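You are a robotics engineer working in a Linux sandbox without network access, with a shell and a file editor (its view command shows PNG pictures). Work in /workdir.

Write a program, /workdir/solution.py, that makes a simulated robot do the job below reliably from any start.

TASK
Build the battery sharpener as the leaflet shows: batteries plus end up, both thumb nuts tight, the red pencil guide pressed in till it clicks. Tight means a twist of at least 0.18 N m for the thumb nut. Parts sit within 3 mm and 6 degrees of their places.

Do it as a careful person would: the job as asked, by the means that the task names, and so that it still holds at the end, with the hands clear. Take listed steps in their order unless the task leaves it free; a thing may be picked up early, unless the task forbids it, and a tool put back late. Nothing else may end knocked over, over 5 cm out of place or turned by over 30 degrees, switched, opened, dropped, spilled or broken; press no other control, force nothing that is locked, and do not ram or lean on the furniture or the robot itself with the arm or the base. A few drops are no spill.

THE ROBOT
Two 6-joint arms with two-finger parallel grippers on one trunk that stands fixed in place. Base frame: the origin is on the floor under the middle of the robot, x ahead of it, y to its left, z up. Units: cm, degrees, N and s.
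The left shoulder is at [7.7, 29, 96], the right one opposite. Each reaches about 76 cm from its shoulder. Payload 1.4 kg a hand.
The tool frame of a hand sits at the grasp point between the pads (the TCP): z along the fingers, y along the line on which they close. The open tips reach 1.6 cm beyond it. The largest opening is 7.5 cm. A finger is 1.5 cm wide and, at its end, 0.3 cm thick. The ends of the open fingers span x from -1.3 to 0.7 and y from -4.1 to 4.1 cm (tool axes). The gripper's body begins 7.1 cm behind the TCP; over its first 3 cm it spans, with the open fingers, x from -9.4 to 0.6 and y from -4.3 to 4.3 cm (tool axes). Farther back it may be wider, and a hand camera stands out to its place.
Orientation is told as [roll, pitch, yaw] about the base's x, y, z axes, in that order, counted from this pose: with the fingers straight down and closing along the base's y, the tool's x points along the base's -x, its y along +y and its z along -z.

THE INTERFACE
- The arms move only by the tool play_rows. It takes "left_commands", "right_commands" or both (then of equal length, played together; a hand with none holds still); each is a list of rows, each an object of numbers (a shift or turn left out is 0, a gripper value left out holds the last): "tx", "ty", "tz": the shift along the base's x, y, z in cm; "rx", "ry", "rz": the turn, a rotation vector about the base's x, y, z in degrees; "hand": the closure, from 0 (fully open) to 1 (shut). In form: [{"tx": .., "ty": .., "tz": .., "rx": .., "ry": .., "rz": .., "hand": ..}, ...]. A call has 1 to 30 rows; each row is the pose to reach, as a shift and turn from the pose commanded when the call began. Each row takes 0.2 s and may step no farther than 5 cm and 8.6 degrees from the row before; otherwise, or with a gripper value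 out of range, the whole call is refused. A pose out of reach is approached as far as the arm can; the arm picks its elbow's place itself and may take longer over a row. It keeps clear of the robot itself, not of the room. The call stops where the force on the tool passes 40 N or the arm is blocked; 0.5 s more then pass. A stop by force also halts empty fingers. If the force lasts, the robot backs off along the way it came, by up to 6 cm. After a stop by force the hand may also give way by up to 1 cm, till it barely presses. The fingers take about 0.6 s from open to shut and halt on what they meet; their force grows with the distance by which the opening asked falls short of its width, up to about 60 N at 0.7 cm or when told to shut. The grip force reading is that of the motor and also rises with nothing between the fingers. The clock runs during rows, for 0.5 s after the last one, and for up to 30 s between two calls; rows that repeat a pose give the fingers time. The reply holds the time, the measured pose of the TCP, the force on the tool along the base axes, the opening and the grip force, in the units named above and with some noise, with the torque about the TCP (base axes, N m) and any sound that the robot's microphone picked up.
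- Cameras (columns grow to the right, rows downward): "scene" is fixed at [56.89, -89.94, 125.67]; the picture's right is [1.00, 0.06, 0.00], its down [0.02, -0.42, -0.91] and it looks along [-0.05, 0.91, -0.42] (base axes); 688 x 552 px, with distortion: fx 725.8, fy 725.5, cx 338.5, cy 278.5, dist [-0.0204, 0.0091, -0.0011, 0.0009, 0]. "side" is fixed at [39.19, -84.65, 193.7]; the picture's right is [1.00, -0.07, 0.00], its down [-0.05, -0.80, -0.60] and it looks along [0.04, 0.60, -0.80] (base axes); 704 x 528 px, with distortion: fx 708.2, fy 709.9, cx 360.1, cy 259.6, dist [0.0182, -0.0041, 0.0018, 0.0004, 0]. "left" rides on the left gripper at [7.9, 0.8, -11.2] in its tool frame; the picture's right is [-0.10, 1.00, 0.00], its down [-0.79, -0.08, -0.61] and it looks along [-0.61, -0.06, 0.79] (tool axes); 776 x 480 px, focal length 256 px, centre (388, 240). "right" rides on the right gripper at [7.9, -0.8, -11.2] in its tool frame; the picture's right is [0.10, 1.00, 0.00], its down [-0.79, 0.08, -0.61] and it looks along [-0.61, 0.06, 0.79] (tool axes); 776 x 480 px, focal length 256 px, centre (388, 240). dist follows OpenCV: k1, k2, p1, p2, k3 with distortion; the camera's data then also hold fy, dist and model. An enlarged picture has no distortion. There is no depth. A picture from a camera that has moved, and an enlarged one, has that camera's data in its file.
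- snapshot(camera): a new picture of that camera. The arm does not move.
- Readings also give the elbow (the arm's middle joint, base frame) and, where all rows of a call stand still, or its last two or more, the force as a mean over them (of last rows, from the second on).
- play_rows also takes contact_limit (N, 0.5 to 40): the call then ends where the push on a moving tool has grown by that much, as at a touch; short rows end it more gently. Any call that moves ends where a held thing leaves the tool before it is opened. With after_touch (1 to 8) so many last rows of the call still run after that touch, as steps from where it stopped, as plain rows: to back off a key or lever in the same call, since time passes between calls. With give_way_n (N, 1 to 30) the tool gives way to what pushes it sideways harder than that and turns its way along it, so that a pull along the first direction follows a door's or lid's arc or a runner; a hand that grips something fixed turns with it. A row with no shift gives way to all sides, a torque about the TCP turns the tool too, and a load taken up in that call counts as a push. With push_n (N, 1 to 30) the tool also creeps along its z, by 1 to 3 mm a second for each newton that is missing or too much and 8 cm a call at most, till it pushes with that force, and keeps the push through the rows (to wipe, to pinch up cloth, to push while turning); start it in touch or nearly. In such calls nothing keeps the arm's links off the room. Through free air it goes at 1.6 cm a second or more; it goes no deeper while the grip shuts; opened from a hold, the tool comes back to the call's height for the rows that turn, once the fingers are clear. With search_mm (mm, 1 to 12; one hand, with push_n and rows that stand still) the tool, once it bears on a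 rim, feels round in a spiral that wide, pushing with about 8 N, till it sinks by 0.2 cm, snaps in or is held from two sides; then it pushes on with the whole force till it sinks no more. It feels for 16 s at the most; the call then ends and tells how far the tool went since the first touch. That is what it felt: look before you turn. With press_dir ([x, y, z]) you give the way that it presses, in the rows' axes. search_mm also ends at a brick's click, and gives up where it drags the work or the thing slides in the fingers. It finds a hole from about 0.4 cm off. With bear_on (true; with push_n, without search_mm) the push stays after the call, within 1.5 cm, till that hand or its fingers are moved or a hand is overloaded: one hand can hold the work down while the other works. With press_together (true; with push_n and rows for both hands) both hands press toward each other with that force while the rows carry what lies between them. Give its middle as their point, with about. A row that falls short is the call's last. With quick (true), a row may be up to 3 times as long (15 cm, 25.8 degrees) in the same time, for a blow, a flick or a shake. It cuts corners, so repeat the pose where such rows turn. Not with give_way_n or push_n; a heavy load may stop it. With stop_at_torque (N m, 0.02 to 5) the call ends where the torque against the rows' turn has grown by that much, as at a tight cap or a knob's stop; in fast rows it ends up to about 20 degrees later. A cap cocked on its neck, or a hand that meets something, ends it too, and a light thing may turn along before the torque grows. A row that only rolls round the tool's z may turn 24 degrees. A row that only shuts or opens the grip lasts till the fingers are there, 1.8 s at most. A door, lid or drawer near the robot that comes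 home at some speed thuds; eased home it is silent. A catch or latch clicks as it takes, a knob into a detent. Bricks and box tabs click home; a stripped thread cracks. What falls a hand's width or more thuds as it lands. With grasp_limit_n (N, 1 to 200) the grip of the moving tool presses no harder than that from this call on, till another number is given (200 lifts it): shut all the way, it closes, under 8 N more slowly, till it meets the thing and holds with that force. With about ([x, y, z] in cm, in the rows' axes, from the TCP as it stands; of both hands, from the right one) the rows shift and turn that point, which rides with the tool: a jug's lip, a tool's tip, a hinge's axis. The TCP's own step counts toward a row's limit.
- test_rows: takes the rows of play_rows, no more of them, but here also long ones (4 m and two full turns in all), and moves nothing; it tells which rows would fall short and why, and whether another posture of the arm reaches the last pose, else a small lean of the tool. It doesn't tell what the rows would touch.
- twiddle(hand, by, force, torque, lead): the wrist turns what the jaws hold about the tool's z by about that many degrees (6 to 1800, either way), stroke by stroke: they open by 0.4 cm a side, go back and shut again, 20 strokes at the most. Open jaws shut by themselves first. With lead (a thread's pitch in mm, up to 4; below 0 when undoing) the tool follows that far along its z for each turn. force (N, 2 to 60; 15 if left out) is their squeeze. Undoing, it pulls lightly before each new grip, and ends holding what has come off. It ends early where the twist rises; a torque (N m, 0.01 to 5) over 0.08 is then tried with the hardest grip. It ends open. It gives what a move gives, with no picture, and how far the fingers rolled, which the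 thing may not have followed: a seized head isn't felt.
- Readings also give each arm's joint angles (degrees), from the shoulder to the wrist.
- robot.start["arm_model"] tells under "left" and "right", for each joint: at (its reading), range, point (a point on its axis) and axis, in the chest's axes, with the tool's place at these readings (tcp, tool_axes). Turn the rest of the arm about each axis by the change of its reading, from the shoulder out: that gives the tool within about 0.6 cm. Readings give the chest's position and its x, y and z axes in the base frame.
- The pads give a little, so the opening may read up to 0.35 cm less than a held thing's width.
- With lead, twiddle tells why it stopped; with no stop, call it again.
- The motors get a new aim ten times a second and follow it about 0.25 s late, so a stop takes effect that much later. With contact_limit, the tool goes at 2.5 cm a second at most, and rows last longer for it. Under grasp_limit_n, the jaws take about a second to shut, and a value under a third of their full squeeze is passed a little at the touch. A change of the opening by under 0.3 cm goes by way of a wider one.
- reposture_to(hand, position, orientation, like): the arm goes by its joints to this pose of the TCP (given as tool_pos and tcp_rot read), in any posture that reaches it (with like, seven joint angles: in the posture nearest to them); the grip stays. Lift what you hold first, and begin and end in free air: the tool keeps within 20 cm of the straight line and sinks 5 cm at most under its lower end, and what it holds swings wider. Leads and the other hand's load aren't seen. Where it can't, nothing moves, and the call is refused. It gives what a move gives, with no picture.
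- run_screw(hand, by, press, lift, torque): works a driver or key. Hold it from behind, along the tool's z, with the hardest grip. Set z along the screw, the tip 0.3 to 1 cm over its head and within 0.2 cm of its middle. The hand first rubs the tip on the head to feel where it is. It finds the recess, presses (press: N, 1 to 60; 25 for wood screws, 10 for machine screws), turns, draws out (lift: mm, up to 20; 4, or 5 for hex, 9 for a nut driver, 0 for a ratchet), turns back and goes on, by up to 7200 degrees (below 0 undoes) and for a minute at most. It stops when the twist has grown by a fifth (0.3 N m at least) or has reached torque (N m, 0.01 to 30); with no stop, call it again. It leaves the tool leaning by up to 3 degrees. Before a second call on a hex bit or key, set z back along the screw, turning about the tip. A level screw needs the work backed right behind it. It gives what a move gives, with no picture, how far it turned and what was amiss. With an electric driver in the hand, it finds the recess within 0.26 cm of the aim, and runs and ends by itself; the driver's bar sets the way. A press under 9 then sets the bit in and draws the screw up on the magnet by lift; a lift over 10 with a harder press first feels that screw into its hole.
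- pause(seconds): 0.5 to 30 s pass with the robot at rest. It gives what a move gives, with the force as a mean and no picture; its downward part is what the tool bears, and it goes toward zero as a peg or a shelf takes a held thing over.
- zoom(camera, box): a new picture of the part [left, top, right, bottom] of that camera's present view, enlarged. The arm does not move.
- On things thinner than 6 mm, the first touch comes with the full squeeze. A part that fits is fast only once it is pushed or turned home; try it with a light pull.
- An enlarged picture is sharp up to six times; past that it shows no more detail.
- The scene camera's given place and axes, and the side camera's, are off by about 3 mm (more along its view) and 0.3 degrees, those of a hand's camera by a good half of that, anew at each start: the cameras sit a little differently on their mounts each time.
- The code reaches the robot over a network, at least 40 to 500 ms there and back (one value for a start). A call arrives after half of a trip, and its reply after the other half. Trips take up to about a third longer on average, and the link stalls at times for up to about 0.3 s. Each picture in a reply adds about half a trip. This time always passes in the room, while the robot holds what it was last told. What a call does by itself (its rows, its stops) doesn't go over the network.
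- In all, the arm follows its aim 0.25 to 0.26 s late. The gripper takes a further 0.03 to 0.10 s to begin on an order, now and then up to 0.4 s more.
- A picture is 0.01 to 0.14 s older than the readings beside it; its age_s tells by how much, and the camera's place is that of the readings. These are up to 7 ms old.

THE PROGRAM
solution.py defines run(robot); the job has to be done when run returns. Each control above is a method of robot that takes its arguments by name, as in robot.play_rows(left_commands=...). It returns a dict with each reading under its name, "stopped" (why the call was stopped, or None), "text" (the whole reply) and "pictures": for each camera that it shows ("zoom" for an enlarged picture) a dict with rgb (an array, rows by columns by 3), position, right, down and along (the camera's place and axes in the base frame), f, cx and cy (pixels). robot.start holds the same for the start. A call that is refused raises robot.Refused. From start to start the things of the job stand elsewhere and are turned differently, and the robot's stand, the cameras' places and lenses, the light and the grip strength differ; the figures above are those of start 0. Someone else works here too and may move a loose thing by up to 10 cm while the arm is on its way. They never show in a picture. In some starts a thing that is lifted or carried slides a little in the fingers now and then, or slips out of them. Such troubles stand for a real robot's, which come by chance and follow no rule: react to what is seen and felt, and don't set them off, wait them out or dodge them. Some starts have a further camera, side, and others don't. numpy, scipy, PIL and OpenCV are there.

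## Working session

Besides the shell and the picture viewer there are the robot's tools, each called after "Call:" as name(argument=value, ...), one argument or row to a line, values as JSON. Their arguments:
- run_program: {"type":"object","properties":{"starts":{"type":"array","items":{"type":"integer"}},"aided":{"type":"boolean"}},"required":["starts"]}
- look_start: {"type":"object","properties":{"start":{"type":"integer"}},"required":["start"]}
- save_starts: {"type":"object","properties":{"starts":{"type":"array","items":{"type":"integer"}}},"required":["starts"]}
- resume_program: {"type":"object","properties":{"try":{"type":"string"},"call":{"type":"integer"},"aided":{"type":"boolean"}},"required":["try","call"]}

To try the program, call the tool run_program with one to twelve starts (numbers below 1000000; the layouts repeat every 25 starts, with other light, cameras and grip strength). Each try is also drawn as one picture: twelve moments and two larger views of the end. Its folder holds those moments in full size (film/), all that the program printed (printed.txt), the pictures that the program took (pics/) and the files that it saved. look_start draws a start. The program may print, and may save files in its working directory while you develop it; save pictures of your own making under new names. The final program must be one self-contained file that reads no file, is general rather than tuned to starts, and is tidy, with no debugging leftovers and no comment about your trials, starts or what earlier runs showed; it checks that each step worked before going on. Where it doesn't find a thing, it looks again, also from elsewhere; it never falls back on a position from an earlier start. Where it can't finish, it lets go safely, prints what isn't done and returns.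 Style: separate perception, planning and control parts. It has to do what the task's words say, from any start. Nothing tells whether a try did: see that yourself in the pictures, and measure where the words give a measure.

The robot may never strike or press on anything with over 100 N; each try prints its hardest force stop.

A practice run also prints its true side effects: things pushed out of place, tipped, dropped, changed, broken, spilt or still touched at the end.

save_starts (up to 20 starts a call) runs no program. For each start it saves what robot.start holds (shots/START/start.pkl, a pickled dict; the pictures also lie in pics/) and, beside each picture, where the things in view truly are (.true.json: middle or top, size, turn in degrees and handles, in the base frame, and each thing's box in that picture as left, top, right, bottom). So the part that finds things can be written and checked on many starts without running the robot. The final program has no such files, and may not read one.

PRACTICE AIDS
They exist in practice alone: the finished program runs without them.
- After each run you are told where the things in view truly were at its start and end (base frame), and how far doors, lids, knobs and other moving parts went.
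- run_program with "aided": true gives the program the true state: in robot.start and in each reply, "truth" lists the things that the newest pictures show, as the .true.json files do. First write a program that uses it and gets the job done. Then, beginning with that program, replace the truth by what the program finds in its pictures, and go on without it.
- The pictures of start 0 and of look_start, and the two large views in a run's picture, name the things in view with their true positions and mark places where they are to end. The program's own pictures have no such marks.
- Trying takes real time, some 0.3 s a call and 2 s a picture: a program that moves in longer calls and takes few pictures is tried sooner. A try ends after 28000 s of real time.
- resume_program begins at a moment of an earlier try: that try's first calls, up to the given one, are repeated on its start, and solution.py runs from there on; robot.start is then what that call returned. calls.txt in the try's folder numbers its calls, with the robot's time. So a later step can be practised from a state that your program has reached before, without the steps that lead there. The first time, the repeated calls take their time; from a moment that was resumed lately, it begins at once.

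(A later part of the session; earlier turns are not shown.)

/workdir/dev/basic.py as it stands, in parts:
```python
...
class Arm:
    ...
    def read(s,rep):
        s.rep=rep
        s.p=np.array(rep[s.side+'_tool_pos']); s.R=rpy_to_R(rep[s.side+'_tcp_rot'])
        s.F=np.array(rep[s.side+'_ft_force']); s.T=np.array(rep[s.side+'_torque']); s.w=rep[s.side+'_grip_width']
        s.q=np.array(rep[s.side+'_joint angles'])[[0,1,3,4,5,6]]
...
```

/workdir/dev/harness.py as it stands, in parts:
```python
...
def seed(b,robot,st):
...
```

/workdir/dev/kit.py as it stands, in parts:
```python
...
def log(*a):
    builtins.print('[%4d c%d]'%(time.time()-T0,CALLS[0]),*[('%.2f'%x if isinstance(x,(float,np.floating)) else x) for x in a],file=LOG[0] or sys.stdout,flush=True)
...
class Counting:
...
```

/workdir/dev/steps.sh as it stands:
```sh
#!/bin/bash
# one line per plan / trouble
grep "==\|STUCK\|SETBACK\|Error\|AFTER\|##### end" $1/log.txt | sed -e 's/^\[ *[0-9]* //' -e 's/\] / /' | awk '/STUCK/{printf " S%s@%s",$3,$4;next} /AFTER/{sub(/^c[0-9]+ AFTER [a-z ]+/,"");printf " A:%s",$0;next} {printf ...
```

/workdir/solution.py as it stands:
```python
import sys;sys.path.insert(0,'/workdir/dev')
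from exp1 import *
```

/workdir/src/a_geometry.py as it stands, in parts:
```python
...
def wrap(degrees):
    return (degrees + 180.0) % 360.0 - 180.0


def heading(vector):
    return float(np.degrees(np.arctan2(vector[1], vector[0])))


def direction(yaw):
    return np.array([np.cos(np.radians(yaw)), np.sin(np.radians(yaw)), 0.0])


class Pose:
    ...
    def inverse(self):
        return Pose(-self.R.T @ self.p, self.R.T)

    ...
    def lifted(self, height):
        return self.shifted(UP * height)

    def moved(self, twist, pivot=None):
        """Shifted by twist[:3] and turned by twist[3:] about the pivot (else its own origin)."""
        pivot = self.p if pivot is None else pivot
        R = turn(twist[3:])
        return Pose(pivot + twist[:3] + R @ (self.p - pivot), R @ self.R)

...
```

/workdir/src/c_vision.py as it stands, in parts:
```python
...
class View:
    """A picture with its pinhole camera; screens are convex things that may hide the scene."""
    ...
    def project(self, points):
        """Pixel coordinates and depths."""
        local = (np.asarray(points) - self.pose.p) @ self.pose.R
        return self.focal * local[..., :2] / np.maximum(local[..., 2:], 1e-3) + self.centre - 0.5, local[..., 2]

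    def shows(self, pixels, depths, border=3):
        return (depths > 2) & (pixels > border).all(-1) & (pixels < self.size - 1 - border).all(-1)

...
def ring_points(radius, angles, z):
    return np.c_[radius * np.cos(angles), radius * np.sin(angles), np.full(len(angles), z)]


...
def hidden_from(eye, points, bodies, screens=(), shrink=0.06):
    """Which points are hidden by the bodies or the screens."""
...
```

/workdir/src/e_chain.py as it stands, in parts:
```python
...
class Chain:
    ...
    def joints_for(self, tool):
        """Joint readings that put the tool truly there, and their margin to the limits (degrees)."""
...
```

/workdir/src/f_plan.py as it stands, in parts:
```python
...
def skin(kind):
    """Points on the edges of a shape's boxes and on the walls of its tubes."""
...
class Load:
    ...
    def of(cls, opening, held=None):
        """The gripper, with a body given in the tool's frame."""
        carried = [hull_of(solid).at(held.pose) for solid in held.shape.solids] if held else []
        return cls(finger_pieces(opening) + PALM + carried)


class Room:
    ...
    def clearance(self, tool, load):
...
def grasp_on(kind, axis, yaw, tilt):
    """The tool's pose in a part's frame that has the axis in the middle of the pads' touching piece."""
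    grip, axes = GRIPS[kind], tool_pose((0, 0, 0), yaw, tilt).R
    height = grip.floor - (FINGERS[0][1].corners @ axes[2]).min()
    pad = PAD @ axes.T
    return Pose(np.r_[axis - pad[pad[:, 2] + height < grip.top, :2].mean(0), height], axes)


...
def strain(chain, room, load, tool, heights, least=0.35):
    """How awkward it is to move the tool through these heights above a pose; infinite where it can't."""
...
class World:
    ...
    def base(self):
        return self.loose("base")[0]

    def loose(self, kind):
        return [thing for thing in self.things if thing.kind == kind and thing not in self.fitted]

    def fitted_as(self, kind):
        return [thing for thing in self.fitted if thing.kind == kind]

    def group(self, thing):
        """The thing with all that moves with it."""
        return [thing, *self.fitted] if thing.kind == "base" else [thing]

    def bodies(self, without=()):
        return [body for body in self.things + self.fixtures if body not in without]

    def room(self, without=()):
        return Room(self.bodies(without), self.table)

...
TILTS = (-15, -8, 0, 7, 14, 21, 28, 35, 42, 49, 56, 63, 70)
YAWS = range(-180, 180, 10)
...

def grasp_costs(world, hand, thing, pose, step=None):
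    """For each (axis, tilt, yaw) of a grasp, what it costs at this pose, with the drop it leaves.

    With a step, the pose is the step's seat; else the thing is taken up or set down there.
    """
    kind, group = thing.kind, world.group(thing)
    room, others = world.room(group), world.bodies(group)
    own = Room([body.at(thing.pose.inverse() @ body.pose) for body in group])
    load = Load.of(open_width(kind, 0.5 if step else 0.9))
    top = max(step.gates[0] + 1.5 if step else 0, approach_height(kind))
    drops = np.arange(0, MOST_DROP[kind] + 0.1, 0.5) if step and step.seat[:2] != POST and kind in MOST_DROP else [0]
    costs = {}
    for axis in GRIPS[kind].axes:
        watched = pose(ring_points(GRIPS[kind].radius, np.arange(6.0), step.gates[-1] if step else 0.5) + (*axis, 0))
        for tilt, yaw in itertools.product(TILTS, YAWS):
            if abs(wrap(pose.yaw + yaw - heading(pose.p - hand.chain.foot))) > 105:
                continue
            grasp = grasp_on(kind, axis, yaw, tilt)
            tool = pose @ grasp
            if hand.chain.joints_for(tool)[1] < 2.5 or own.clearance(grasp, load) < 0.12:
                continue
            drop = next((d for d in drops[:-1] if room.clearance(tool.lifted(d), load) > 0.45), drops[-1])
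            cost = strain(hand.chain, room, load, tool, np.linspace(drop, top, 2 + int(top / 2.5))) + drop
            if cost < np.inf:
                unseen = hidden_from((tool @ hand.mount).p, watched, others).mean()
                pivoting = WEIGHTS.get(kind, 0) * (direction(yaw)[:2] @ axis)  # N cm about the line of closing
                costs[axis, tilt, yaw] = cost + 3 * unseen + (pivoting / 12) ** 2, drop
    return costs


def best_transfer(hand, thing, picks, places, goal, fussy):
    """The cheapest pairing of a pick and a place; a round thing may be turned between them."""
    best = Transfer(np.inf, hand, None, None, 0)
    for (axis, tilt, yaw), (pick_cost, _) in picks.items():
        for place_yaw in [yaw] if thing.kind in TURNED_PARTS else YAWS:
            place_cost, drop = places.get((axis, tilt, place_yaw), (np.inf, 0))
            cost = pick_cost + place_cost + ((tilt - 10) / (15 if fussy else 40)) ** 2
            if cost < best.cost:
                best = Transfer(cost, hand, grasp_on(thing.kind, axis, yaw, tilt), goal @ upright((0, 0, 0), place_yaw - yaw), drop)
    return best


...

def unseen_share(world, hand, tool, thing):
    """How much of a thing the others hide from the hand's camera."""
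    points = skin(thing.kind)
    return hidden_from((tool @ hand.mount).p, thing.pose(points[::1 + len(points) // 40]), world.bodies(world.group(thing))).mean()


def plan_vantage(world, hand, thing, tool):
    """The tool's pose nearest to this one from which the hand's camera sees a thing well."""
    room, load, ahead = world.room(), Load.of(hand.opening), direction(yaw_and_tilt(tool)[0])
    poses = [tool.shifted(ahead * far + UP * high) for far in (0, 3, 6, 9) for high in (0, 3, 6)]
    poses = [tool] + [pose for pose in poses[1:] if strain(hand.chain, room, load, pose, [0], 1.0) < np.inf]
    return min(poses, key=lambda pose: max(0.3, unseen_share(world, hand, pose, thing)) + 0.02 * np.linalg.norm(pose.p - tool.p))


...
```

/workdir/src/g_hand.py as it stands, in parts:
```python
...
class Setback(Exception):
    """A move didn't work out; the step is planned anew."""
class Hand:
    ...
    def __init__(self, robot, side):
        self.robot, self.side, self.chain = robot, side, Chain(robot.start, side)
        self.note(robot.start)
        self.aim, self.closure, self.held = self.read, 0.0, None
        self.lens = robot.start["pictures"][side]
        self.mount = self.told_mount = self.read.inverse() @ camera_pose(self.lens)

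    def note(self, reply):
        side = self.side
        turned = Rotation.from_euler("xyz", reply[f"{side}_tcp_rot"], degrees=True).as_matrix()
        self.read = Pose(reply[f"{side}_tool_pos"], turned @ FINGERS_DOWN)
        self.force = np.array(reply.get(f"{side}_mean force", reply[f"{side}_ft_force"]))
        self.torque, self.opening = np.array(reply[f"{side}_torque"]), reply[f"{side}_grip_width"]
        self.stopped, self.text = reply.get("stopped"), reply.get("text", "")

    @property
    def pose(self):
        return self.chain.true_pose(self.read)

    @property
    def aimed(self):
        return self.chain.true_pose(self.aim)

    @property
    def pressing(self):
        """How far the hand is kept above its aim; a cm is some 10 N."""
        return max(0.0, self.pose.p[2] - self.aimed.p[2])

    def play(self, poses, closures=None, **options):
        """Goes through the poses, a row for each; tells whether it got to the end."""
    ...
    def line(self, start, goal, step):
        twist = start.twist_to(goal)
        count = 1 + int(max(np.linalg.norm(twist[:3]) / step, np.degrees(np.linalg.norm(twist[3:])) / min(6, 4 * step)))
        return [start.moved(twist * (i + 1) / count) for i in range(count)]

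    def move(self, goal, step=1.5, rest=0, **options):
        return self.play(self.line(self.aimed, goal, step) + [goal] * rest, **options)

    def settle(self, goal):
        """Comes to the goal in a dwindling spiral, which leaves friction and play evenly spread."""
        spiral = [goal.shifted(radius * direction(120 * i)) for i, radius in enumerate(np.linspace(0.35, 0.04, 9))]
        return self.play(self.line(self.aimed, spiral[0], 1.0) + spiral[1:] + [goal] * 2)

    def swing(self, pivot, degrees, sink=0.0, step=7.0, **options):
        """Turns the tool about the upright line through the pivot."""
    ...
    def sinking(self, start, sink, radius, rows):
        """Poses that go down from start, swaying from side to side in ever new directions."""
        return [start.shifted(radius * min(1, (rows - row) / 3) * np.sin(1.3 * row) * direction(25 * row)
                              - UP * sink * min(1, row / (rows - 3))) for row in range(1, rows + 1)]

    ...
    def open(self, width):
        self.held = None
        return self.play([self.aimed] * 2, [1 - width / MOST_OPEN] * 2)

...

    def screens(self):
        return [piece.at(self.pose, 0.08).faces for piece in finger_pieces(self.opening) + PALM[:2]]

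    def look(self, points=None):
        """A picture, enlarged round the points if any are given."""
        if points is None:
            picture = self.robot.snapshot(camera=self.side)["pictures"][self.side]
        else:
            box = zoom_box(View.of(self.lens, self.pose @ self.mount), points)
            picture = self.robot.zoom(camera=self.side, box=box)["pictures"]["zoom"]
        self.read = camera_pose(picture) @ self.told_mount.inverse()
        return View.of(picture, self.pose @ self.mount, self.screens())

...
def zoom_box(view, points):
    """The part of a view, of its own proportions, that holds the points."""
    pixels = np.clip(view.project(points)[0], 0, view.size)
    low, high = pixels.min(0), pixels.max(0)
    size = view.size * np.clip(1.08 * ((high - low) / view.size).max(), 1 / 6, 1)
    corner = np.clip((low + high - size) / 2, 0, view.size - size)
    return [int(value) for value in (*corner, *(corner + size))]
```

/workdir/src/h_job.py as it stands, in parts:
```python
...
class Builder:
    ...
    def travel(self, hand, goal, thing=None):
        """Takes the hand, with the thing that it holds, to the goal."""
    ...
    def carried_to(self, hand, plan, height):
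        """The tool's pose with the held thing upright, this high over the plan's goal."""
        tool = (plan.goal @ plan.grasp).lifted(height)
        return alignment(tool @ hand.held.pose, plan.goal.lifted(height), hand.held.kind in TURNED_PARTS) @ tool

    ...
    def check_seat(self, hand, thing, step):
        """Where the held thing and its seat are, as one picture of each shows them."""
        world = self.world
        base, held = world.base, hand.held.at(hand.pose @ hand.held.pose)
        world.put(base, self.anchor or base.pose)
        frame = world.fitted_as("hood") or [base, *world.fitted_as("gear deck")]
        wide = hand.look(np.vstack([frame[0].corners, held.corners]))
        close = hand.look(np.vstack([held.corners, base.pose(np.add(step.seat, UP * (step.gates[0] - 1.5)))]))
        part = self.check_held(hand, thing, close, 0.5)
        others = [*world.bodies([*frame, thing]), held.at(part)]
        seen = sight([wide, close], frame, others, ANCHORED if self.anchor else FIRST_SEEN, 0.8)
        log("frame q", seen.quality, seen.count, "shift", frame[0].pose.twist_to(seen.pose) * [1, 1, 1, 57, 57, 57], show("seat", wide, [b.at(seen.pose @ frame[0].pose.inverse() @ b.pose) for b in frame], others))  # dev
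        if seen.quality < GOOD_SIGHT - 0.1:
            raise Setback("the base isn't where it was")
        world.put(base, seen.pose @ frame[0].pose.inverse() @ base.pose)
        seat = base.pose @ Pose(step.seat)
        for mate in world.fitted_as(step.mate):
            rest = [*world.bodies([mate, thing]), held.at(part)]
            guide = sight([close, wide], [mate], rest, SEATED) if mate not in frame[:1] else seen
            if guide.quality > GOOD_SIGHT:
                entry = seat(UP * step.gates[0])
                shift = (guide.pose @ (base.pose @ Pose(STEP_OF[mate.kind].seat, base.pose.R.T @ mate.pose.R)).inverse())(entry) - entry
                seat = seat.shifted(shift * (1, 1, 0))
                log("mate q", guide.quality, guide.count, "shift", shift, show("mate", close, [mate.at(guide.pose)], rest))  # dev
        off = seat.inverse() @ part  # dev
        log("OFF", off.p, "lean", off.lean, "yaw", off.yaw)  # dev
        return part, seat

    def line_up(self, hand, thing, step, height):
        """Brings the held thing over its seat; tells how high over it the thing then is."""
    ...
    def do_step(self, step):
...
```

Call:
run_program(
  starts=[3,0,9],
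  aided=true,
)

```text
start 3: the program ran to its end; ended at 1082 s after 595 calls; force stops 0; side effects: bs nut is still touched; picture: runs/016_start3/film.png
truly, at the start (base frame, cm): sharpener base middle [51.5, -9.6, 80.0], turned -76.0 degrees; drive gear middle [39.7, 5.0, 75.7], turned -84.0 degrees; idler gear middle [29.5, 6.3, 74.8], turned -66.0 degrees; spacer middle [46.0, 6.5, 75.0], turned -82.0 degrees; spacer middle [48.5, 18.3, 75.0], turned -74.0 degrees; spacer middle [35.0, 23.2, 75.0], turned -91.0 degrees; gear deck middle [61.3, 19.5, 74.9], turned -73.0 degrees; motor middle [48.3, 31.7, 77.8], turned -106.0 degrees; cutter head middle [30.4, -19.5, 77.0], turned -62.0 degrees; shavings cup middle [32.7, -34.0, 76.7], turned -69.0 degrees; ring gear middle [33.6, -45.9, 74.7], turned -79.0 degrees; battery middle [57.2, -24.4, 76.5], turned -121.0 degrees; battery middle [45.0, -23.7, 76.5], turned -123.0 degrees; sharpener hood middle [57.3, -38.8, 79.4], turned -74.0 degrees; thumb nut middle [44.4, -34.9, 74.7], turned -78.0 degrees; thumb nut middle [44.4, -45.3, 74.7], turned -71.0 degrees
truly, at the end (base frame, cm): sharpener base middle [41.4, -9.7, 80.6], turned -91.0 degrees; drive gear middle [41.7, -5.3, 77.9], turned -80.0 degrees; idler gear middle [41.8, -9.3, 77.0], turned -30.0 degrees; spacer middle [41.8, -1.5, 77.1], turned -130.0 degrees; spacer middle [38.2, -12.1, 76.7], turned -140.0 degrees; gear deck middle [41.5, -7.1, 79.1], turned -91.0 degrees; motor middle [41.4, -11.2, 79.5], turned 149.0 degrees; cutter head middle [41.2, -5.3, 81.9], turned -40.0 degrees; shavings cup middle [41.3, -5.3, 81.2], turned -10.0 degrees; ring gear middle [41.0, -5.3, 84.0], turned -10.0 degrees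; battery middle [39.4, -16.3, 78.4], turned -160.0 degrees; sharpener hood middle [41.2, -9.8, 81.5], turned -91.0 degrees; thumb nut middle [44.2, -12.2, 87.1], turned -55.0 degrees; thumb nut middle [44.4, -45.3, 74.7], turned -71.0 degrees; pencil guide middle [30.1, 23.0, 75.0], turned -66.0 degrees; door lever middle [13.9, 72.2, 102.1], turned to -0.0 degrees (shut 0.0, open 40.0)
truly, parts that move: door lever turns from 0 (shut) to 40 (open) degrees: -0 at the start, -0 to -0 on the way, -0 at the end

start 0: the program ran to its end; ended at 610 s after 296 calls; force stops 0; side effects: bs deck is still touched; picture: runs/016_start0/film.png
truly, at the start (base frame, cm): sharpener base middle [44.9, 5.2, 80.0], turned -24.0 degrees; drive gear middle [24.8, 8.6, 75.7], turned -75.0 degrees; idler gear middle [23.8, 30.6, 74.8], turned -38.0 degrees; spacer middle [31.1, 3.1, 75.0], turned -38.0 degrees; spacer middle [27.8, 16.7, 75.0], turned -27.0 degrees; spacer middle [18.9, 13.0, 75.0], turned -48.0 degrees; gear deck middle [37.0, 26.9, 74.9], turned -28.0 degrees; motor middle [23.6, 39.0, 77.8], turned -38.0 degrees; cutter head middle [41.3, -13.9, 77.0], turned -19.0 degrees; shavings cup middle [51.4, -13.5, 76.7], turned -34.0 degrees; ring gear middle [61.2, -24.9, 74.7], turned -29.0 degrees; battery middle [59.3, 7.2, 76.5], turned -16.0 degrees; battery middle [64.2, 1.7, 76.5], turned -25.0 degrees; sharpener hood middle [75.8, -6.5, 79.4], turned -39.0 degrees; thumb nut middle [63.5, -17.2, 74.7], turned -19.0 degrees; thumb nut middle [70.2, -18.5, 74.7], turned -36.0 degrees
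truly, at the end (base frame, cm): sharpener base middle [41.2, 3.1, 80.0], turned -92.0 degrees; drive gear middle [41.3, 7.5, 77.3], turned -101.0 degrees; idler gear middle [41.1, 3.6, 76.4], turned 18.0 degrees; spacer middle [41.4, 11.3, 76.6], turned -2.0 degrees; spacer middle [44.6, 0.6, 76.6], turned -11.0 degrees; spacer middle [37.5, 0.8, 76.6], turned -61.0 degrees; gear deck middle [41.2, 5.6, 85.8], turned -92.0 degrees; motor middle [23.6, 39.0, 77.8], turned -38.0 degrees; cutter head middle [41.3, -13.9, 77.0], turned -19.0 degrees; shavings cup middle [51.4, -13.5, 76.7], turned -34.0 degrees; ring gear middle [61.2, -24.9, 74.7], turned -29.0 degrees; battery middle [59.3, 7.2, 76.5], turned -16.0 degrees; battery middle [64.2, 1.7, 76.5], turned -25.0 degrees; sharpener hood middle [75.8, -6.5, 79.4], turned -39.0 degrees; thumb nut middle [63.5, -17.2, 74.7], turned -19.0 degrees; thumb nut middle [70.2, -18.5, 74.7], turned -36.0 degrees

start 9: the program ran to its end; ended at 1196 s after 626 calls; force stops 0; side effects: bs hood is still touched; picture: runs/016_start9/film.png
truly, at the start (base frame, cm): sharpener base middle [56.8, 1.9, 80.0], turned -90.0 degrees; drive gear middle [39.5, 11.0, 75.7], turned -117.0 degrees; idler gear middle [43.7, 21.4, 74.8], turned -128.0 degrees; spacer middle [48.6, 10.6, 75.0], turned -106.0 degrees; spacer middle [62.8, 20.5, 75.0], turned -57.0 degrees; spacer middle [67.4, 21.1, 75.0], turned -70.0 degrees; gear deck middle [64.0, 32.1, 74.9], turned -78.0 degrees; motor middle [51.6, 43.2, 77.8], turned -99.0 degrees; cutter head middle [50.9, -11.0, 77.0], turned -101.0 degrees; shavings cup middle [44.5, -20.5, 76.7], turned -119.0 degrees; ring gear middle [46.4, -28.9, 74.7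], turned -88.0 degrees; battery middle [57.7, -12.6, 76.5], turned -64.0 degrees; battery middle [52.8, -22.7, 76.5], turned -87.0 degrees; sharpener hood middle [65.0, -25.9, 79.4], turned -89.0 degrees; thumb nut middle [53.4, -30.2, 74.7], turned -115.0 degrees; thumb nut middle [53.2, -38.4, 74.7], turned -91.0 degrees
truly, at the end (base frame, cm): sharpener base middle [42.7, -4.5, 80.0], turned -100.0 degrees; drive gear middle [43.4, -0.2, 77.3], turned -130.0 degrees; idler gear middle [42.8, -4.0, 76.4], turned -61.0 degrees; spacer middle [44.1, 3.6, 76.6], turned -160.0 degrees; spacer middle [45.8, -7.5, 76.6], turned -122.0 degrees; spacer middle [38.7, -6.2, 76.6], turned -129.0 degrees; gear deck middle [43.2, -1.9, 78.5], turned -100.0 degrees; motor middle [42.5, -6.0, 79.0], turned -131.0 degrees; cutter head middle [43.4, -0.2, 81.4], turned -79.0 degrees; shavings cup middle [43.5, -0.2, 80.7], turned -90.0 degrees; ring gear middle [43.5, -0.2, 83.5], turned -50.0 degrees; battery middle [43.7, -11.4, 78.1], turned 4.0 degrees; battery middle [39.4, -10.6, 78.1], turned 0.0 degrees; sharpener hood middle [42.7, -4.5, 91.8], turned -100.0 degrees; thumb nut middle [53.4, -30.2, 74.7], turned -115.0 degrees; thumb nut middle [53.2, -38.4, 74.7], turned -91.0 degrees
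```

```bash
cd /workdir; sed -i 's/grep "==\\|STUCK/grep "==\\|DAB\\|STUCK/; s/awk .\/STUCK/awk '"'"'\/DAB\/{printf "d%s",$3;next} \/STUCK/' dev/steps.sh; cat > dev/part.sh <<'E'
#!/bin/bash
# part.sh run from to [grep -v pattern]
awk -v f=$2 -v t=$3 '{c=$0; sub(/^\[ *[0-9]+ c/,"",c); if (c+0>=f && c+0<t) print}' $1/log.txt | grep -v "${4:-frame q\|held }" | sed -e 's/^\[ *[0-9]* //' -e "s/{'contact_limit': 20}//" -e 's/  */ /g' -e 's/\[ /[/g' -e 's/ \]/]/g' | cut -c1-${5:-170}
E
chmod +x dev/part.sh; for s in 3 0 9; do dev/steps.sh runs/016_start$s 200 | grep " S[0-9]\|SETB\|nut\|hood" | cut -c1-170; done; dev/part.sh runs/016_start3 505 600 | tail -50
```

```text
c183 == gear deck direct right 1.92 [25. 7.] [0. 7.] 0.00 S1@7.41d4 A:0.79 510 [-0.06 -0.15 0.37] 96
c443 == hood direct right 3.46 [16. 14.] [ 1. 14.] 0 A:0.86 423 [-0.12 -0.15 0.03] 245
c501 == thumb nut direct right 2.04 [-8. 7.] [30. 7.] 0
c504 SETBACK the thumb nut isn't where it was
c509 == thumb nut direct right 2.04 [-14. 7.] [30. 7.] 0 S1@0.62
c595 SETBACK the base isn't where it was
c140 SETBACK the spacer isn't where it was
c173 == gear deck direct left 1.98 [42. 7.] [-21. 7.] 0.00 S1@8.38d2 S1@7.23 S2@7.39 S3@7.39 S4@7.37
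c296 SETBACK the gear deck doesn't go in
c380 == battery direct right 2.94 [-44. 28.] [50. 28.] 0 S1@1.63 S2@1.95 S3@1.93 S1@0.50 S2@0.83 S3@0.45 S4@0.33 A:0.72 274 [-0.03 -0.14 0.07] 251
c602 == hood direct right 6.34 [11. 35.] [-1. 35.] 0
c626 SETBACK the base isn't where it was
c544] . r 12 to [42.62 -11.39 86.89] err [0.3 0.13 0.48] 0.9deg F [4. 1. 13.] T [-0.13 0.26 0.04] w 2.43 
c545] . r 12 to [42.3 -11.9 86.89] err [0.63 0.5 0.46] 1.9deg F [1. 0. 12.] T [-0.16 0.18 -0.04] w 2.43 
c547] mate q 0.83 376 shift [0. 0. 0.] 264
c547] OFF [-0.1 0.09 0.62] lean 0.47 yaw 46.53
c548] . r 5 to [42.29 -11.9 87.94] err [0.63 0.49 -0.36] 1.4deg F [-4. -2. -6.] T [0.07 -0.23 -0.01] w 2.43 
c550] mate q 0.84 375 shift [0. 0. 0.] 267
c550] OFF [-0.1 0.09 0.63] lean 0.28 yaw 46.33
c551] . r 11 to [42.2 -12.01 88.33] err [0.58 0.55 -0.55] 1.2deg F [4. 2. -5.] T [-0.11 -0.02 -0.05] w 2.43 
c553] mate q 0.79 363 shift [0. 0. 0.] 270
c553] OFF [-0.09 0.08 0.64] lean 0.87 yaw 46.42
c554] . r 11 to [42.17 -12.07 88.61] err [0.51 0.43 -0.64] 0.9deg F [5. 4. -7.] T [-0.26 -0.13 -0.01] w 2.43 
c556] mate q 0.86 313 shift [0. 0. 0.] 273
c556] OFF [-0.1 0.09 0.63] lean 0.27 yaw 46.60
c557] . r 11 to [42.12 -12.12 88.8] err [0.43 0.3 -0.66] 0.6deg F [5. 3. -8.] T [-0.09 -0.16 -0.04] w 2.46 
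c559] mate q 0.83 302 shift [0. -0. 0.] 276
c559] OFF [-0.1 0.08 0.62] lean 0.55 yaw 48.34
c560] . r 11 to [42.08 -12.17 89.] err [0.36 0.24 -0.69] 0.4deg F [-4. -2. -11.] T [-0.08 -0.32 -0.03] w 2.46 
c562] mate q 0.65 299 shift [-0. -0. 0.] 279
c562] OFF [-0.06 0.05 0.67] lean 2.36 yaw 48.40
c563] . r 12 to [42.08 -12.17 88.1] err [0.85 0.33 -0.29] 1.6deg F [5. 1. -2.] T [0.02 0.09 -0.06] w 2.46 
c565] mate q 0.86 311 shift [-0. -0. 0.] 282
c565] OFF [-0.09 0.1 0.62] lean 0.19 yaw 49.19
c566] . r 3 to [42.07 -12.18 88.7] err [0.66 0.31 -0.65] 1.1deg F [-4. -3. -10.] T [-0.1 -0.32 -0.05] w 2.46 
c568] mate q 0.87 301 shift [-0. -0. 0.] 285
c568] OFF [-0.1 0.09 0.62] lean 0.29 yaw 49.04
c569] . r 11 to [41.97 -12.27 89.11] err [0.44 0.29 -0.71] 0.8deg F [2. 2. -10.] T [-0.12 -0.25 -0.06] w 2.45 
c571] mate q 0.63 302 shift [-0. -0. 0.] 288
c571] OFF [-0.05 0.04 0.68] lean 2.55 yaw 48.90
c572] . r 11 to [42.02 -12.27 89.36] err [0.42 0.25 -0.72] 0.8deg F [4. 2. -10.] T [-0.1 -0.22 0.01] w 2.45 
c574] mate q 0.49 300 shift [0. -0. 0.] 291
c574] OFF [-0.04 -0.01 0.77] lean 4.45 yaw 47.77
c575] . r 11 to [42.13 -12.27 89.51] err [0.68 0.2 -0.79] 1.4deg F [-1. 0. -12.] T [-0.17 -0.27 -0.06] w 2.45 
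c577] mate q 0.43 297 shift [-0. -0. 0.] 294
c577] OFF [-0.04 -0.04 0.81] lean 5.22 yaw 46.81
c578] . r 11 to [42.28 -12.27 89.64] err [0.91 0.26 -0.87] 1.8deg F [3. 2. -10.] T [-0.13 -0.29 -0.07] w 2.45 
c580] mate q 0.44 301 shift [-0. -0. 0.] 297
c580] OFF [-0.08 -0.08 0.7] lean 5.57 yaw 45.95
c581] . r 12 to [42.27 -12.27 88.74] err [1.59 0.39 -0.6] 3.5deg F [9. 2. -1.] T [-0.03 -0.01 -0.07] w 2.47 
c583] mate q 0.86 303 shift [0. -0. 0.] 300
c583] OFF [-0.11 0.1 0.61] lean 0.43 yaw 47.01
c584] . r 3 to [42.27 -12.27 89.35] err [1.31 0.37 -0.88] 2.7deg F [-3. -2. -10.] T [-0.11 -0.36 -0.01] w 2.47 
c586] mate q 0.70 306 shift [0. -0. 0.] 303
c586] OFF [-0.09 0.07 0.64] lean 1.52 yaw 46.81
c587] . r 11 to [42.27 -12.34 89.75] err [1.04 0.38 -0.96] 2.1deg F [5. 2. -8.] T [-0.12 -0.24 -0.01] w 2.47 
c589] mate q 0.45 301 shift [-0. -0. 0.] 306
c589] OFF [-0.09 -0.04 0.65] lean 5.66 yaw 46.08
c590] . r 11 to [42.52 -12.43 90.07] err [1.24 0.44 -1.02] 2.4deg F [7. 5. -8.] T [-0.16 -0.16 -0.02] w 2.47 
c592] OFF [-0.11 -0.17 0.83] lean 7.12 yaw 44.25
c593] . r 11 to [42.82 -12.48 90.22] err [1.48 0.48 -1.17] 3.0deg F [7. 3. -8.] T [-0.17 -0.25 -0.03] w 2.47 
c595] SETBACK the base isn't where it was
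```

```bash
cd /workdir; dev/part.sh runs/016_start0 189 262 | cut -c1-130 | awk '/ \. /{n++; if(n%2) next} {print}' | head -60; ls runs/016_start0/ov | sed -n '100,106p'
```

```text
c191] OFF [0.07 0.1 8.89] lean 0.82 yaw -0.05
c192] . l 11 to [40.68 1.75 88.98] err [-0.08 -0.07 -0.15] 0.4deg F [1. -1. -1.] T [-0.07 -0.01 -0.02] w 3.35 
c194] OFF [0.05 0.08 8.7] lean 1.41 yaw -0.10
c197] OFF [0.03 0.09 9.02] lean 0.07 yaw -0.25
c198] . l 22 to [40.6 1.79 87.8] err [0.02 -0.19 0.51] 0.6deg F [-2. 2. 8.] T [-0.16 0.11 0.06] w 3.34 
c200] OFF [0.14 0.25 8.38] lean 2.61 yaw -1.18
c200] STUCK 1 8.38
c202] . l 11 to [40.68 1.66 87.82] err [0.06 -0.13 -0.02] 0.3deg F [-2. 2. -1.] T [-0.11 -0.05 0.03] w 3.34 
c202] DAB 2
c204] OFF [-0.01 0.14 7.89] lean 1.73 yaw -1.08
c207] OFF [0.07 0.17 7.23] lean 0.81 yaw -1.42
c207] STUCK 1 7.23
c208] . l 11 to [40.66 1.72 86.55] err [0.03 -0.17 0.51] 0.9deg F [-3. 3. 7.] T [-0.11 0.04 0.01] w 3.34 
c210] . l 11 to [40.78 1.79 86.55] err [-0.03 -0.23 0.52] 1.2deg F [3. -3. 9.] T [-0.04 0.2 0.2] w 3.34 
c212] . l 11 to [40.78 1.56 86.55] err [-0.11 -0.08 0.53] 1.8deg F [-4. 4. 6.] T [-0.13 -0.05 0.24] w 3.34 
c214] . l 11 to [40.61 1.45 86.55] err [0.03 0.04 0.54] 0.7deg F [-2. 3. 7.] T [-0.17 -0.03 0.08] w 3.34 
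c216] . l 11 to [40.45 1.76 86.55] err [0.23 -0.26 0.51] 1.4deg F [-2. 4. 7.] T [-0.18 0.06 0.07] w 3.34 
c218] . l 11 to [40.7 1.95 86.55] err [0.06 -0.35 0.5] 2.2deg F [-5. 3. 6.] T [-0.14 -0.05 0.31] w 3.34 
c221] OFF [0.04 0.13 7.39] lean 0.86 yaw -1.36
c222] . l 5 to [40.37 1.51 87.66] err [0.23 -0.09 -0.11] 1.0deg F [-2. 4. -4.] T [-0.11 0. 0.16] w 3.34 
c224] OFF [0.04 0.14 7.67] lean 1.26 yaw -1.40
c227] OFF [0.07 0.1 7.84] lean 0.31 yaw -0.83
c228] . l 11 to [40.25 1.62 87.77] err [0.32 -0.16 -0.12] 0.8deg F [4. -2. -1.] T [-0.02 -0.01 0.01] w 3.34 
c230] OFF [0.1 0.05 7.72] lean 0.26 yaw -0.28
c233] OFF [0.08 0.04 7.89] lean 0.19 yaw -0.14
c234] . l 12 to [40.23 1.66 86.89] err [0.31 -0.2 0.29] 0.9deg F [4. -2. 4.] T [-0.03 0.22 0.01] w 3.34 
c234] STUCK 2 7.39
c236] . l 11 to [40.3 1.53 86.68] err [0.25 -0.11 0.41] 0.9deg F [-4. 4. 4.] T [-0.11 -0.1 -0.02] w 3.34 
c238] . l 11 to [40.01 1.64 86.68] err [0.5 -0.19 0.39] 1.8deg F [-1. 3. 6.] T [-0.1 0.22 0.04] w 3.34 
c240] . l 11 to [40.16 1.88 86.68] err [0.42 -0.35 0.38] 1.7deg F [-1. 2. 6.] T [-0.08 0.04 0.05] w 3.34 
c242] . l 11 to [40.54 1.74 86.68] err [0.09 -0.14 0.38] 0.7deg F [-2. 1. 5.] T [-0.07 0. -0.02] w 3.34 
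c244] . l 11 to [40.32 1.41 86.68] err [0.25 0.03 0.42] 0.9deg F [1. 2. 6.] T [-0.04 0.02 0.01] w 3.34 
c246] . l 11 to [39.93 1.51 86.68] err [0.55 -0.13 0.38] 1.6deg F [1. 1. 7.] T [-0.13 0.17 0.] w 3.34 
c248] OFF [0.03 0.1 7.39] lean 0.71 yaw -1.18
c251] OFF [0.05 0.11 7.88] lean 1.02 yaw -1.13
c252] . l 11 to [39.86 1.57 87.59] err [0.63 -0.2 -0.02] 1.6deg F [2. -0. 0.] T [-0.02 -0.04 0.] w 3.34 
c254] OFF [0.11 0.03 7.73] lean 0.07 yaw -0.08
c257] OFF [0.1 0.03 7.7] lean 0.22 yaw -0.15
c258] . l 11 to [39.83 1.69 87.67] err [0.63 -0.24 -0.04] 1.6deg F [-0. 1. -3.] T [-0.1 -0.08 0.01] w 3.34 
c260] OFF [0.08 0.02 7.75] lean 0.35 yaw 0.11
c261] STUCK 3 7.39
100_held_gear_deck.jpg
101_seat.jpg
102_held_gear_deck.jpg
103_seat.jpg
104_held_gear_deck.jpg
105_seat.jpg
106_held_gear_deck.jpg
```

```bash
cd /workdir; dev/part.sh runs/016_start9 392 430 | cut -c1-130 | head -34;  dev/part.sh runs/016_start9 612 630 "held" | cut -c1-130; grep -h "TIGHT\|OFF" runs/010_start3/log.txt | tail -2 | cut -c1-250
```

```text
c393] . r 25 to [43.34 -11.56 83.62] err [-0.03 -0.18 0.61] 0.6deg F [-0. 0. 1.] T [-0.02 0.04 0.03] w 2.49 
c394] . r 12 to [43.38 -11.39 82.4] err [-0. -0.13 0.44] 0.7deg F [2. 1. -2.] T [0.02 -0.02 0.] w 2.49 
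c396] OFF [-0.07 0.01 2.6] lean 1.12 yaw 130.12
c397] . r 11 to [43.29 -11.5 82.19] err [-0.01 -0.17 0.3] 0.7deg F [2. 2. -2.] T [-0.03 -0.01 0.] w 2.49 
c399] OFF [0.05 -0.03 2.25] lean 0.12 yaw 130.15
c400] . r 14 to [43.29 -11.5 81.49] err [0.02 -0.25 0.37] 0.8deg F [1. 1. -1.] T [0.04 0.01 -0.03] w 2.49 
c402] OFF [0.09 -0.02 1.63] lean 0.09 yaw 130.13
c402] STUCK 1 1.63
c403] . r 14 to [43.25 -11.51 81.39] err [0.09 -0.11 0.54] 0.8deg F [-1. -1. 1.] T [-0.02 0.03 0.03] w 2.49 
c404] . r 11 to [43.33 -11.71 81.39] err [0.11 -0.2 0.47] 1.0deg F [-2. -0. 0.] T [-0.06 0.01 -0.05] w 2.49 
c405] . r 13 to [43.39 -11.39 81.39] err [-0.06 -0.14 0.53] 0.9deg F [-1. -1. 0.] T [0. 0.02 0.01] w 2.49 
c406] . r 14 to [43.1 -11.45 81.39] err [0.05 -0.05 0.45] 0.7deg F [-3. -2. 0.] T [0.03 -0.04 0.03] w 2.49 
c407] . r 11 to [43.44 -11.51 81.39] err [0.08 -0.22 0.71] 0.6deg F [-4. -1. 8.] T [-0.19 0.18 -0.04] w 2.49 
c408] . r 13 to [43.22 -11.26 81.39] err [0.07 -0.35 0.46] 0.6deg F [-1. 0. 1.] T [-0.05 -0.03 -0.11] w 2.49 
c409] . r 14 to [43.2 -11.77 81.39] err [0.11 -0.01 0.63] 1.1deg F [1. 1. 1.] T [-0.05 0.07 -0.01] w 2.49 
c410] . r 12 to [43.57 -11.5 81.39] err [-0.04 -0.25 0.48] 1.0deg F [-2. -2. 1.] T [-0.02 0.06 -0.02] w 2.49 
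c411] . r 13 to [43.05 -11.43 81.39] err [-0.01 -0.17 0.71] 0.9deg F [1. -0. 6.] T [-0.08 0.21 0.04] w 2.49 
c412] . r 14 to [43.4 -11.7 81.39] err [0.05 -0.12 0.72] 0.5deg F [-4. -2. 6.] T [-0.11 0.08 -0.04] w 2.49 
c413] . r 12 to [43.36 -11.11 81.39] err [-0.04 -0.19 0.63] 0.9deg F [-3. -3. 2.] T [0.08 0. 0.03] w 2.49 
c414] . r 12 to [43.01 -11.6 81.39] err [0.04 -0.19 0.69] 0.9deg F [-4. -1. 7.] T [-0.17 0.2 -0.03] w 2.49 
c416] OFF [0.28 -0.24 1.95] lean 1.46 yaw 121.76
c417] . r 6 to [43.01 -11.6 82.72] err [-0.06 -0.17 0.31] 0.9deg F [0. 0. -2.] T [-0.01 -0.05 0.] w 2.49 
c419] OFF [0.34 -0.34 2.78] lean 1.63 yaw 121.69
c420] . r 11 to [43.32 -11.41 82.3] err [0.13 -0.07 0.44] 0.6deg F [-1. -0. -1.] T [0.03 -0.02 -0.02] w 2.49 
c422] OFF [-0.13 0.18 2.49] lean 0.12 yaw 122.06
c423] . r 11 to [43.18 -11.47 82.2] err [-0.01 -0.16 0.53] 0.6deg F [-2. -1. -2.] T [-0.03 -0.06 0.01] w 2.49 
c425] OFF [0.06 -0.05 2.5] lean 0.13 yaw 122.08
c426] . r 12 to [43.18 -11.47 81.3] err [0.06 -0.18 0.5] 0.6deg F [-2. -0. -1.] T [0. -0.03 0.01] w 2.49 
c426] STUCK 2 1.95
c427] . r 14 to [43.16 -11.5 81.3] err [0.15 -0.25 0.57] 0.8deg F [-2. -1. 0.] T [0.01 -0.06 -0.03] w 2.49 
c428] . r 11 to [43.24 -11.7 81.3] err [0.06 -0.03 0.5] 0.9deg F [1. 1. -0.] T [-0.02 0.07 -0.04] w 2.49 
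c429] . r 13 to [43.29 -11.36 81.3] err [0.03 -0.2 0.4] 0.9deg F [-2. -1. -0.] T [0.04 0.02 0.02] w 2.49 
c612] . r 5 to [64.29 -21.68 86.87] err [-0.51 -0.06 -0.44] 1.0deg F [0. 0. -4.] T [0.04 -0.02 0.03] w 3.48 
c614] . r 27 to [43.07 -0.09 98.8] err [-0.4 0.06 -0.32] 0.9deg F [4. 3. -1.] T [0.08 0.03 0.04] w 3.48 
c615] . r 11 to [43.46 -0.15 98.53] err [-0.4 -0.01 -0.29] 0.9deg F [-1. 0. -2.] T [0.1 -0.05 0.03] w 3.48 
c617] frame q 0.36 10 shift [0.01 0.04 0.01 -0. 0. -0.01] 268
c617] OFF [0.06 -0.01 11.45] lean 0.45 yaw -0.00
c618] . r 11 to [43.49 -0. 97.94] err [-0.36 0.05 -0.01] 0.6deg F [3. 4. -0.] T [0.1 0. 0.03] w 3.48 
c620] frame q 0.52 14 shift [-0.05 0.07 -0.02 -0.07 -0.01 0.15] 270
c620] OFF [0.04 0.12 11.11] lean 0.13 yaw -0.13
c621] . r 11 to [43.42 0.03 97.8] err [-0.3 0.03 -0.14] 0.6deg F [-1. -3. -4.] T [0.1 -0.05 -0.01] w 3.48 
c623] frame q 0.54 10 shift [-0.01 0.02 -0. -0.01 0.01 -0.05] 272
c623] OFF [0.02 0.12 10.94] lean 0.15 yaw -0.03
c624] . r 11 to [43.38 0.05 97.78] err [-0.35 -0.07 -0.17] 0.8deg F [-0. -2. -3.] T [0.08 0. 0.01] w 3.48 
c626] frame q 0.00 0 shift [0. 0. 0. 0. 0. 0.] 274
c626] SETBACK the base isn't where it was
[ 338 c194] seat q 0.76 402 base shift [-0.13 -0.21  0.27 -0.12 -0.27 -0.75] OFF [ 0.07 -0.02  0.34] lean 0.57 yaw 71.40 76
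[ 344 c197] seat q 0.81 478 base shift [-0.02 -0.    0.22 -0.43 -0.31 -0.12] OFF [ 0.08 -0.04  0.35] lean 0.25 yaw 12.30 78
```

```bash
cd /workdir; python3 - <<'E'
s=open('src/g_hand.py').read()
s=s.replace("return max(0.0, self.pose.p[2] - self.aimed.p[2])","return max(0.0, self.pose.p[2] - self.aimed.p[2] - self.hang)")
s=s.replace('''"""How far the hand is kept above its aim; a cm is some 10 N."""''','''"""How far the hand is kept above where it would hang free; a cm is some 10 N."""''')
s=s.replace("self.aim, self.closure, self.held = self.read, 0.0, None","self.aim, self.closure, self.held, self.hang = self.read, 0.0, None, 0.0")
s=s.replace('''        return self.play(self.line(self.aimed, spiral[0], 1.0) + spiral[1:] + [goal] * 2)
''','''        self.play(self.line(self.aimed, spiral[0], 1.0) + spiral[1:] + [goal] * 2)
        self.hang = self.pose.p[2] - self.aimed.p[2]
''')
s=s.replace('''    def screens(self):''','''    def view_from(self, tool):
        """The camera's geometry with the tool at this pose."""
        return View.of(self.lens, tool @ self.mount)

    def screens(self):''')
s=s.replace("box = zoom_box(View.of(self.lens, self.pose @ self.mount), points)","box = zoom_box(self.view_from(self.pose), points)")
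open('src/g_hand.py','w').write(s)

s=open('src/f_plan.py').read()
old=s[s.index("    costs = {}\n    for axis in GRIPS[kind].axes:"):s.index("def best_transfer(")]
new='''    landmarks = world.frame[0].pose(skin(world.frame[0].kind))
    landmarks = landmarks[landmarks[:, 2] > world.frame[0].pose.p[2] + world.frame[0].shape.solids[0].z1 - 0.1][::5]
    costs = {}
    for axis in GRIPS[kind].axes:
        watched = pose(ring_points(GRIPS[kind].radius, np.arange(6.0), step.gates[-1] if step else 0.5) + (*axis, 0))
        for tilt, yaw in itertools.product(TILTS, YAWS):
            if abs(wrap(pose.yaw + yaw - heading(pose.p - hand.chain.foot))) > 105:
                continue
            grasp = grasp_on(kind, axis, yaw, tilt)
            tool = pose @ grasp
            if hand.chain.joints_for(tool)[1] < 2.5 or own.clearance(grasp, load) < 0.12:
                continue
            drop = next((d for d in drops[:-1] if room.clearance(tool.lifted(d), load) > 0.45), drops[-1])
            cost = strain(hand.chain, room, load, tool, np.linspace(drop, top, 2 + int(top / 2.5))) + drop
            if cost == np.inf:
                continue
            cost += 3 * (1 - seen_share(hand, tool, watched, others))
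            cost += (WEIGHTS.get(kind, 0) * (direction(yaw)[:2] @ axis) / 12) ** 2  # its weight would swivel it in the grip
            if step:
                high = step.gates[0] + 0.5
                cost += 60 * max(0, 0.15 - seen_share(hand, tool.lifted(high), landmarks, [thing.at(pose.lifted(high))]))
            costs[axis, tilt, yaw] = cost, drop
    return costs


'''
s=s.replace(old,new)
old=s[s.index("def unseen_share("):s.index("def plan_vantage(")]
s=s.replace(old,'''def unseen_share(world, hand, tool, thing):
    points = skin(thing.kind)
    return 1 - seen_share(hand, tool, thing.pose(points[::1 + len(points) // 40]), world.bodies(world.group(thing)))


''')
s=s.replace('''def grasp_costs(''','''def seen_share(hand, tool, points, bodies):
    """How many of the points the hand's camera sees past the bodies."""
    view = hand.view_from(tool)
    return np.mean(view.shows(*view.project(points), 15) & ~hidden_from(view.pose.p, points, bodies))


def grasp_costs(''')
s=s.replace('''    def loose(self, kind):''','''    @property
    def frame(self):
        """The big parts by which the sharpener's pose is seen."""
        return self.fitted_as("hood") or [self.base, *self.fitted_as("gear deck")]

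    def loose(self, kind):''')
open('src/f_plan.py','w').write(s)
s=open('src/h_job.py').read()
s=s.replace('''frame = world.fitted_as("hood") or [base, *world.fitted_as("gear deck")]''','frame = world.frame')
open('src/h_job.py','w').write(s)
E
cat > dev/exp2.py <<'E'
from harness import *
def run(robot):
    LOG[0]=open('log.txt','a');st=int(os.getcwd().split('start')[-1].split('_')[0]);robot=Counting(robot)
    b=Builder(robot);seed(b,robot,st);rng=np.random.default_rng(st)
    def trial(plan,thing,step):
        h=plan.hand
        b.travel(h,b.carried_to(h,plan,10),thing)
        for k in range(20):
            h.settle((b.carried_to(h,plan,9.4)@h.pose.inverse())@h.aimed) if k==0 else None
            b.anchor=None;z=b.line_up(h,thing,step,8.9);b.anchor=b.world.base.pose
            top=h.aimed;z0=h.pose.p[2]-z
            h.play(h.sinking(h.aimed,z-7.75,0.17,18),contact_limit=20)
            if h.pose.p[2]-z0>8.1: h.play(h.sinking(h.aimed,0,0.4,18),contact_limit=20)
            if h.pose.p[2]-z0>8.1: log('RES first gate');h.move(top,step=.4);continue
            pv=(h.pose@h.held.pose)((COLLAR_X+.9,0,0));X=b.world.base.pose.R[:,0];Y=b.world.base.pose.R[:,1]
            s=h.aimed.moved(np.r_[rng.normal(size=2)*.08,0,0,0,np.radians(rng.normal()*.5)],pv);m='ABCDE'[k%5];n=29;P=[]
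            for i in range(1,n+1):
                env=min(1,i/3,(n-i)/3);dz=-min(1,i/8)*1.0-(.25*min(1,i/20) if m in'CD' else 0);lean=np.radians(3)*min(1,i/3) if m in 'CD' else 0
                xy={'A':.17*np.sin(1.3*i)*direction(25*i),'B':.5*np.sin(.6*i)*X+.15*np.sin(.37*i)*Y,'C':.5*np.sin(.6*i)*X+.15*np.sin(.37*i)*Y,'D':.35*np.sin(1.*i)*direction(20*i),'E':.45*np.sin(1.*i)*direction(20*i)}[m]*env
                yw=np.radians(2)*np.sin(.7*i)*env if m=='E' else 0
                P.append(s.moved(np.r_[xy+UP*dz,X*lean+UP*yw],pv))
            h.play(P+[P[-1]],contact_limit=20);zz=h.pose.p[2]-z0
            log('RES',m,zz<7.08,zz,h.force,b.world.base.pose.p,b.world.base.pose.yaw)
            h.move(s,step=.3);h.play(h.sinking(h.aimed,h.aimed.p[2]-top.p[2],0.17,10));h.settle(top)
        raise Setback('done')
    b.insert=trial
    try: b.do_step(STEPS[5])
    except Exception: log(traceback.format_exc())
E
echo "import sys;sys.path.insert(0,'/workdir/dev')
from exp2 import *" > solution.py; cat /tmp/p.py | head -30
```

```text
import sys;sys.path[:0]=['/workdir/dev']
from kit import *
from h_job import *
for st in map(int,sys.argv[1:]):
    r=Fake(st);H=[Hand(r,s) for s in('left','right')];w=World();w.things=bodies_of(truth_of(st))
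    m=w.loose('motor')[0];w.things.append(Body('motor block',upright([*m.pose.p[:2],74],0)))
    P=np.array([t.pose.p[:2] for t in w.things]);ax=unit(w.loose('hood')[0].pose.p-w.loose('gear deck')[0].pose.p);n=np.array([ax[1],-ax[0]]);n*=-np.sign(n[0])
    w.table_edges=np.array([[*n,-(P@n).max()-7]])
    print('START',st,'base',w.base.pose.p,w.base.pose.yaw,base_awkwardness(H,w.base.pose))
    def routes(tr,th,top):
        h=tr.hand;home=tool_pose((27,1.4*h.chain.foot[1],99),0,0);g=th.pose@tr.grasp;out=[]
        for room,load,a,b in((w.room(),Load.of(open_width(th.kind)),home,g.lifted(approach_height(th.kind))),(w.room(w.group(th)),Load.of(2*GRIPS[th.kind].radius,Body(th.kind,tr.grasp.inverse())),g.lifted(3 if th.kind=='motor' else 1.5),(tr.goal@tr.grasp).lifted(top))):
            t0=time.time();R=plan_route(h.chain,room,load,a,b);out.append('%s(%.1f)'%(len(R) if R else 'NOROUTE',time.time()-t0))
        return out
    for k,step in enumerate(STEPS[:-1]):
        t0=time.time()
        mv=plan_base_move(w,H,3)
        if mv: print('   base ->',mv.goal.p,round(mv.goal.yaw),'awk %.1f'%base_awkwardness(H,mv.goal),mv.hand.side,'cost %.1f'%mv.cost,np.round(yaw_and_tilt(w.base.pose@mv.grasp)),'%.1fs'%(time.time()-t0),*routes(mv,w.base,1.5));w.put(w.base,mv.goal)
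        th=w.loose(step.kind)[0]
        for _ in range(3):
            t0=time.time();tr,direct=plan_fitting(w,H,th,step)
            if tr.cost==np.inf: print('  ',step.kind,'INFEASIBLE');w.put(th,w.base.pose@Pose(step.seat));break
            print('  ',step.kind,'' if direct else 'RELAY to %s'%tr.goal.p,tr.hand.side,'cost %.1f'%tr.cost,'pick',np.round(yaw_and_tilt(th.pose@tr.grasp)),'place',np.round(yaw_and_tilt(tr.goal@tr.grasp)),'drop',tr.drop,'%.1fs'%(time.time()-t0),*routes(tr,th,step.gates[0]+1.5 if direct else 1.5))
            w.put(th,tr.goal)
            if direct: break
        w.fitted.append(th)
```

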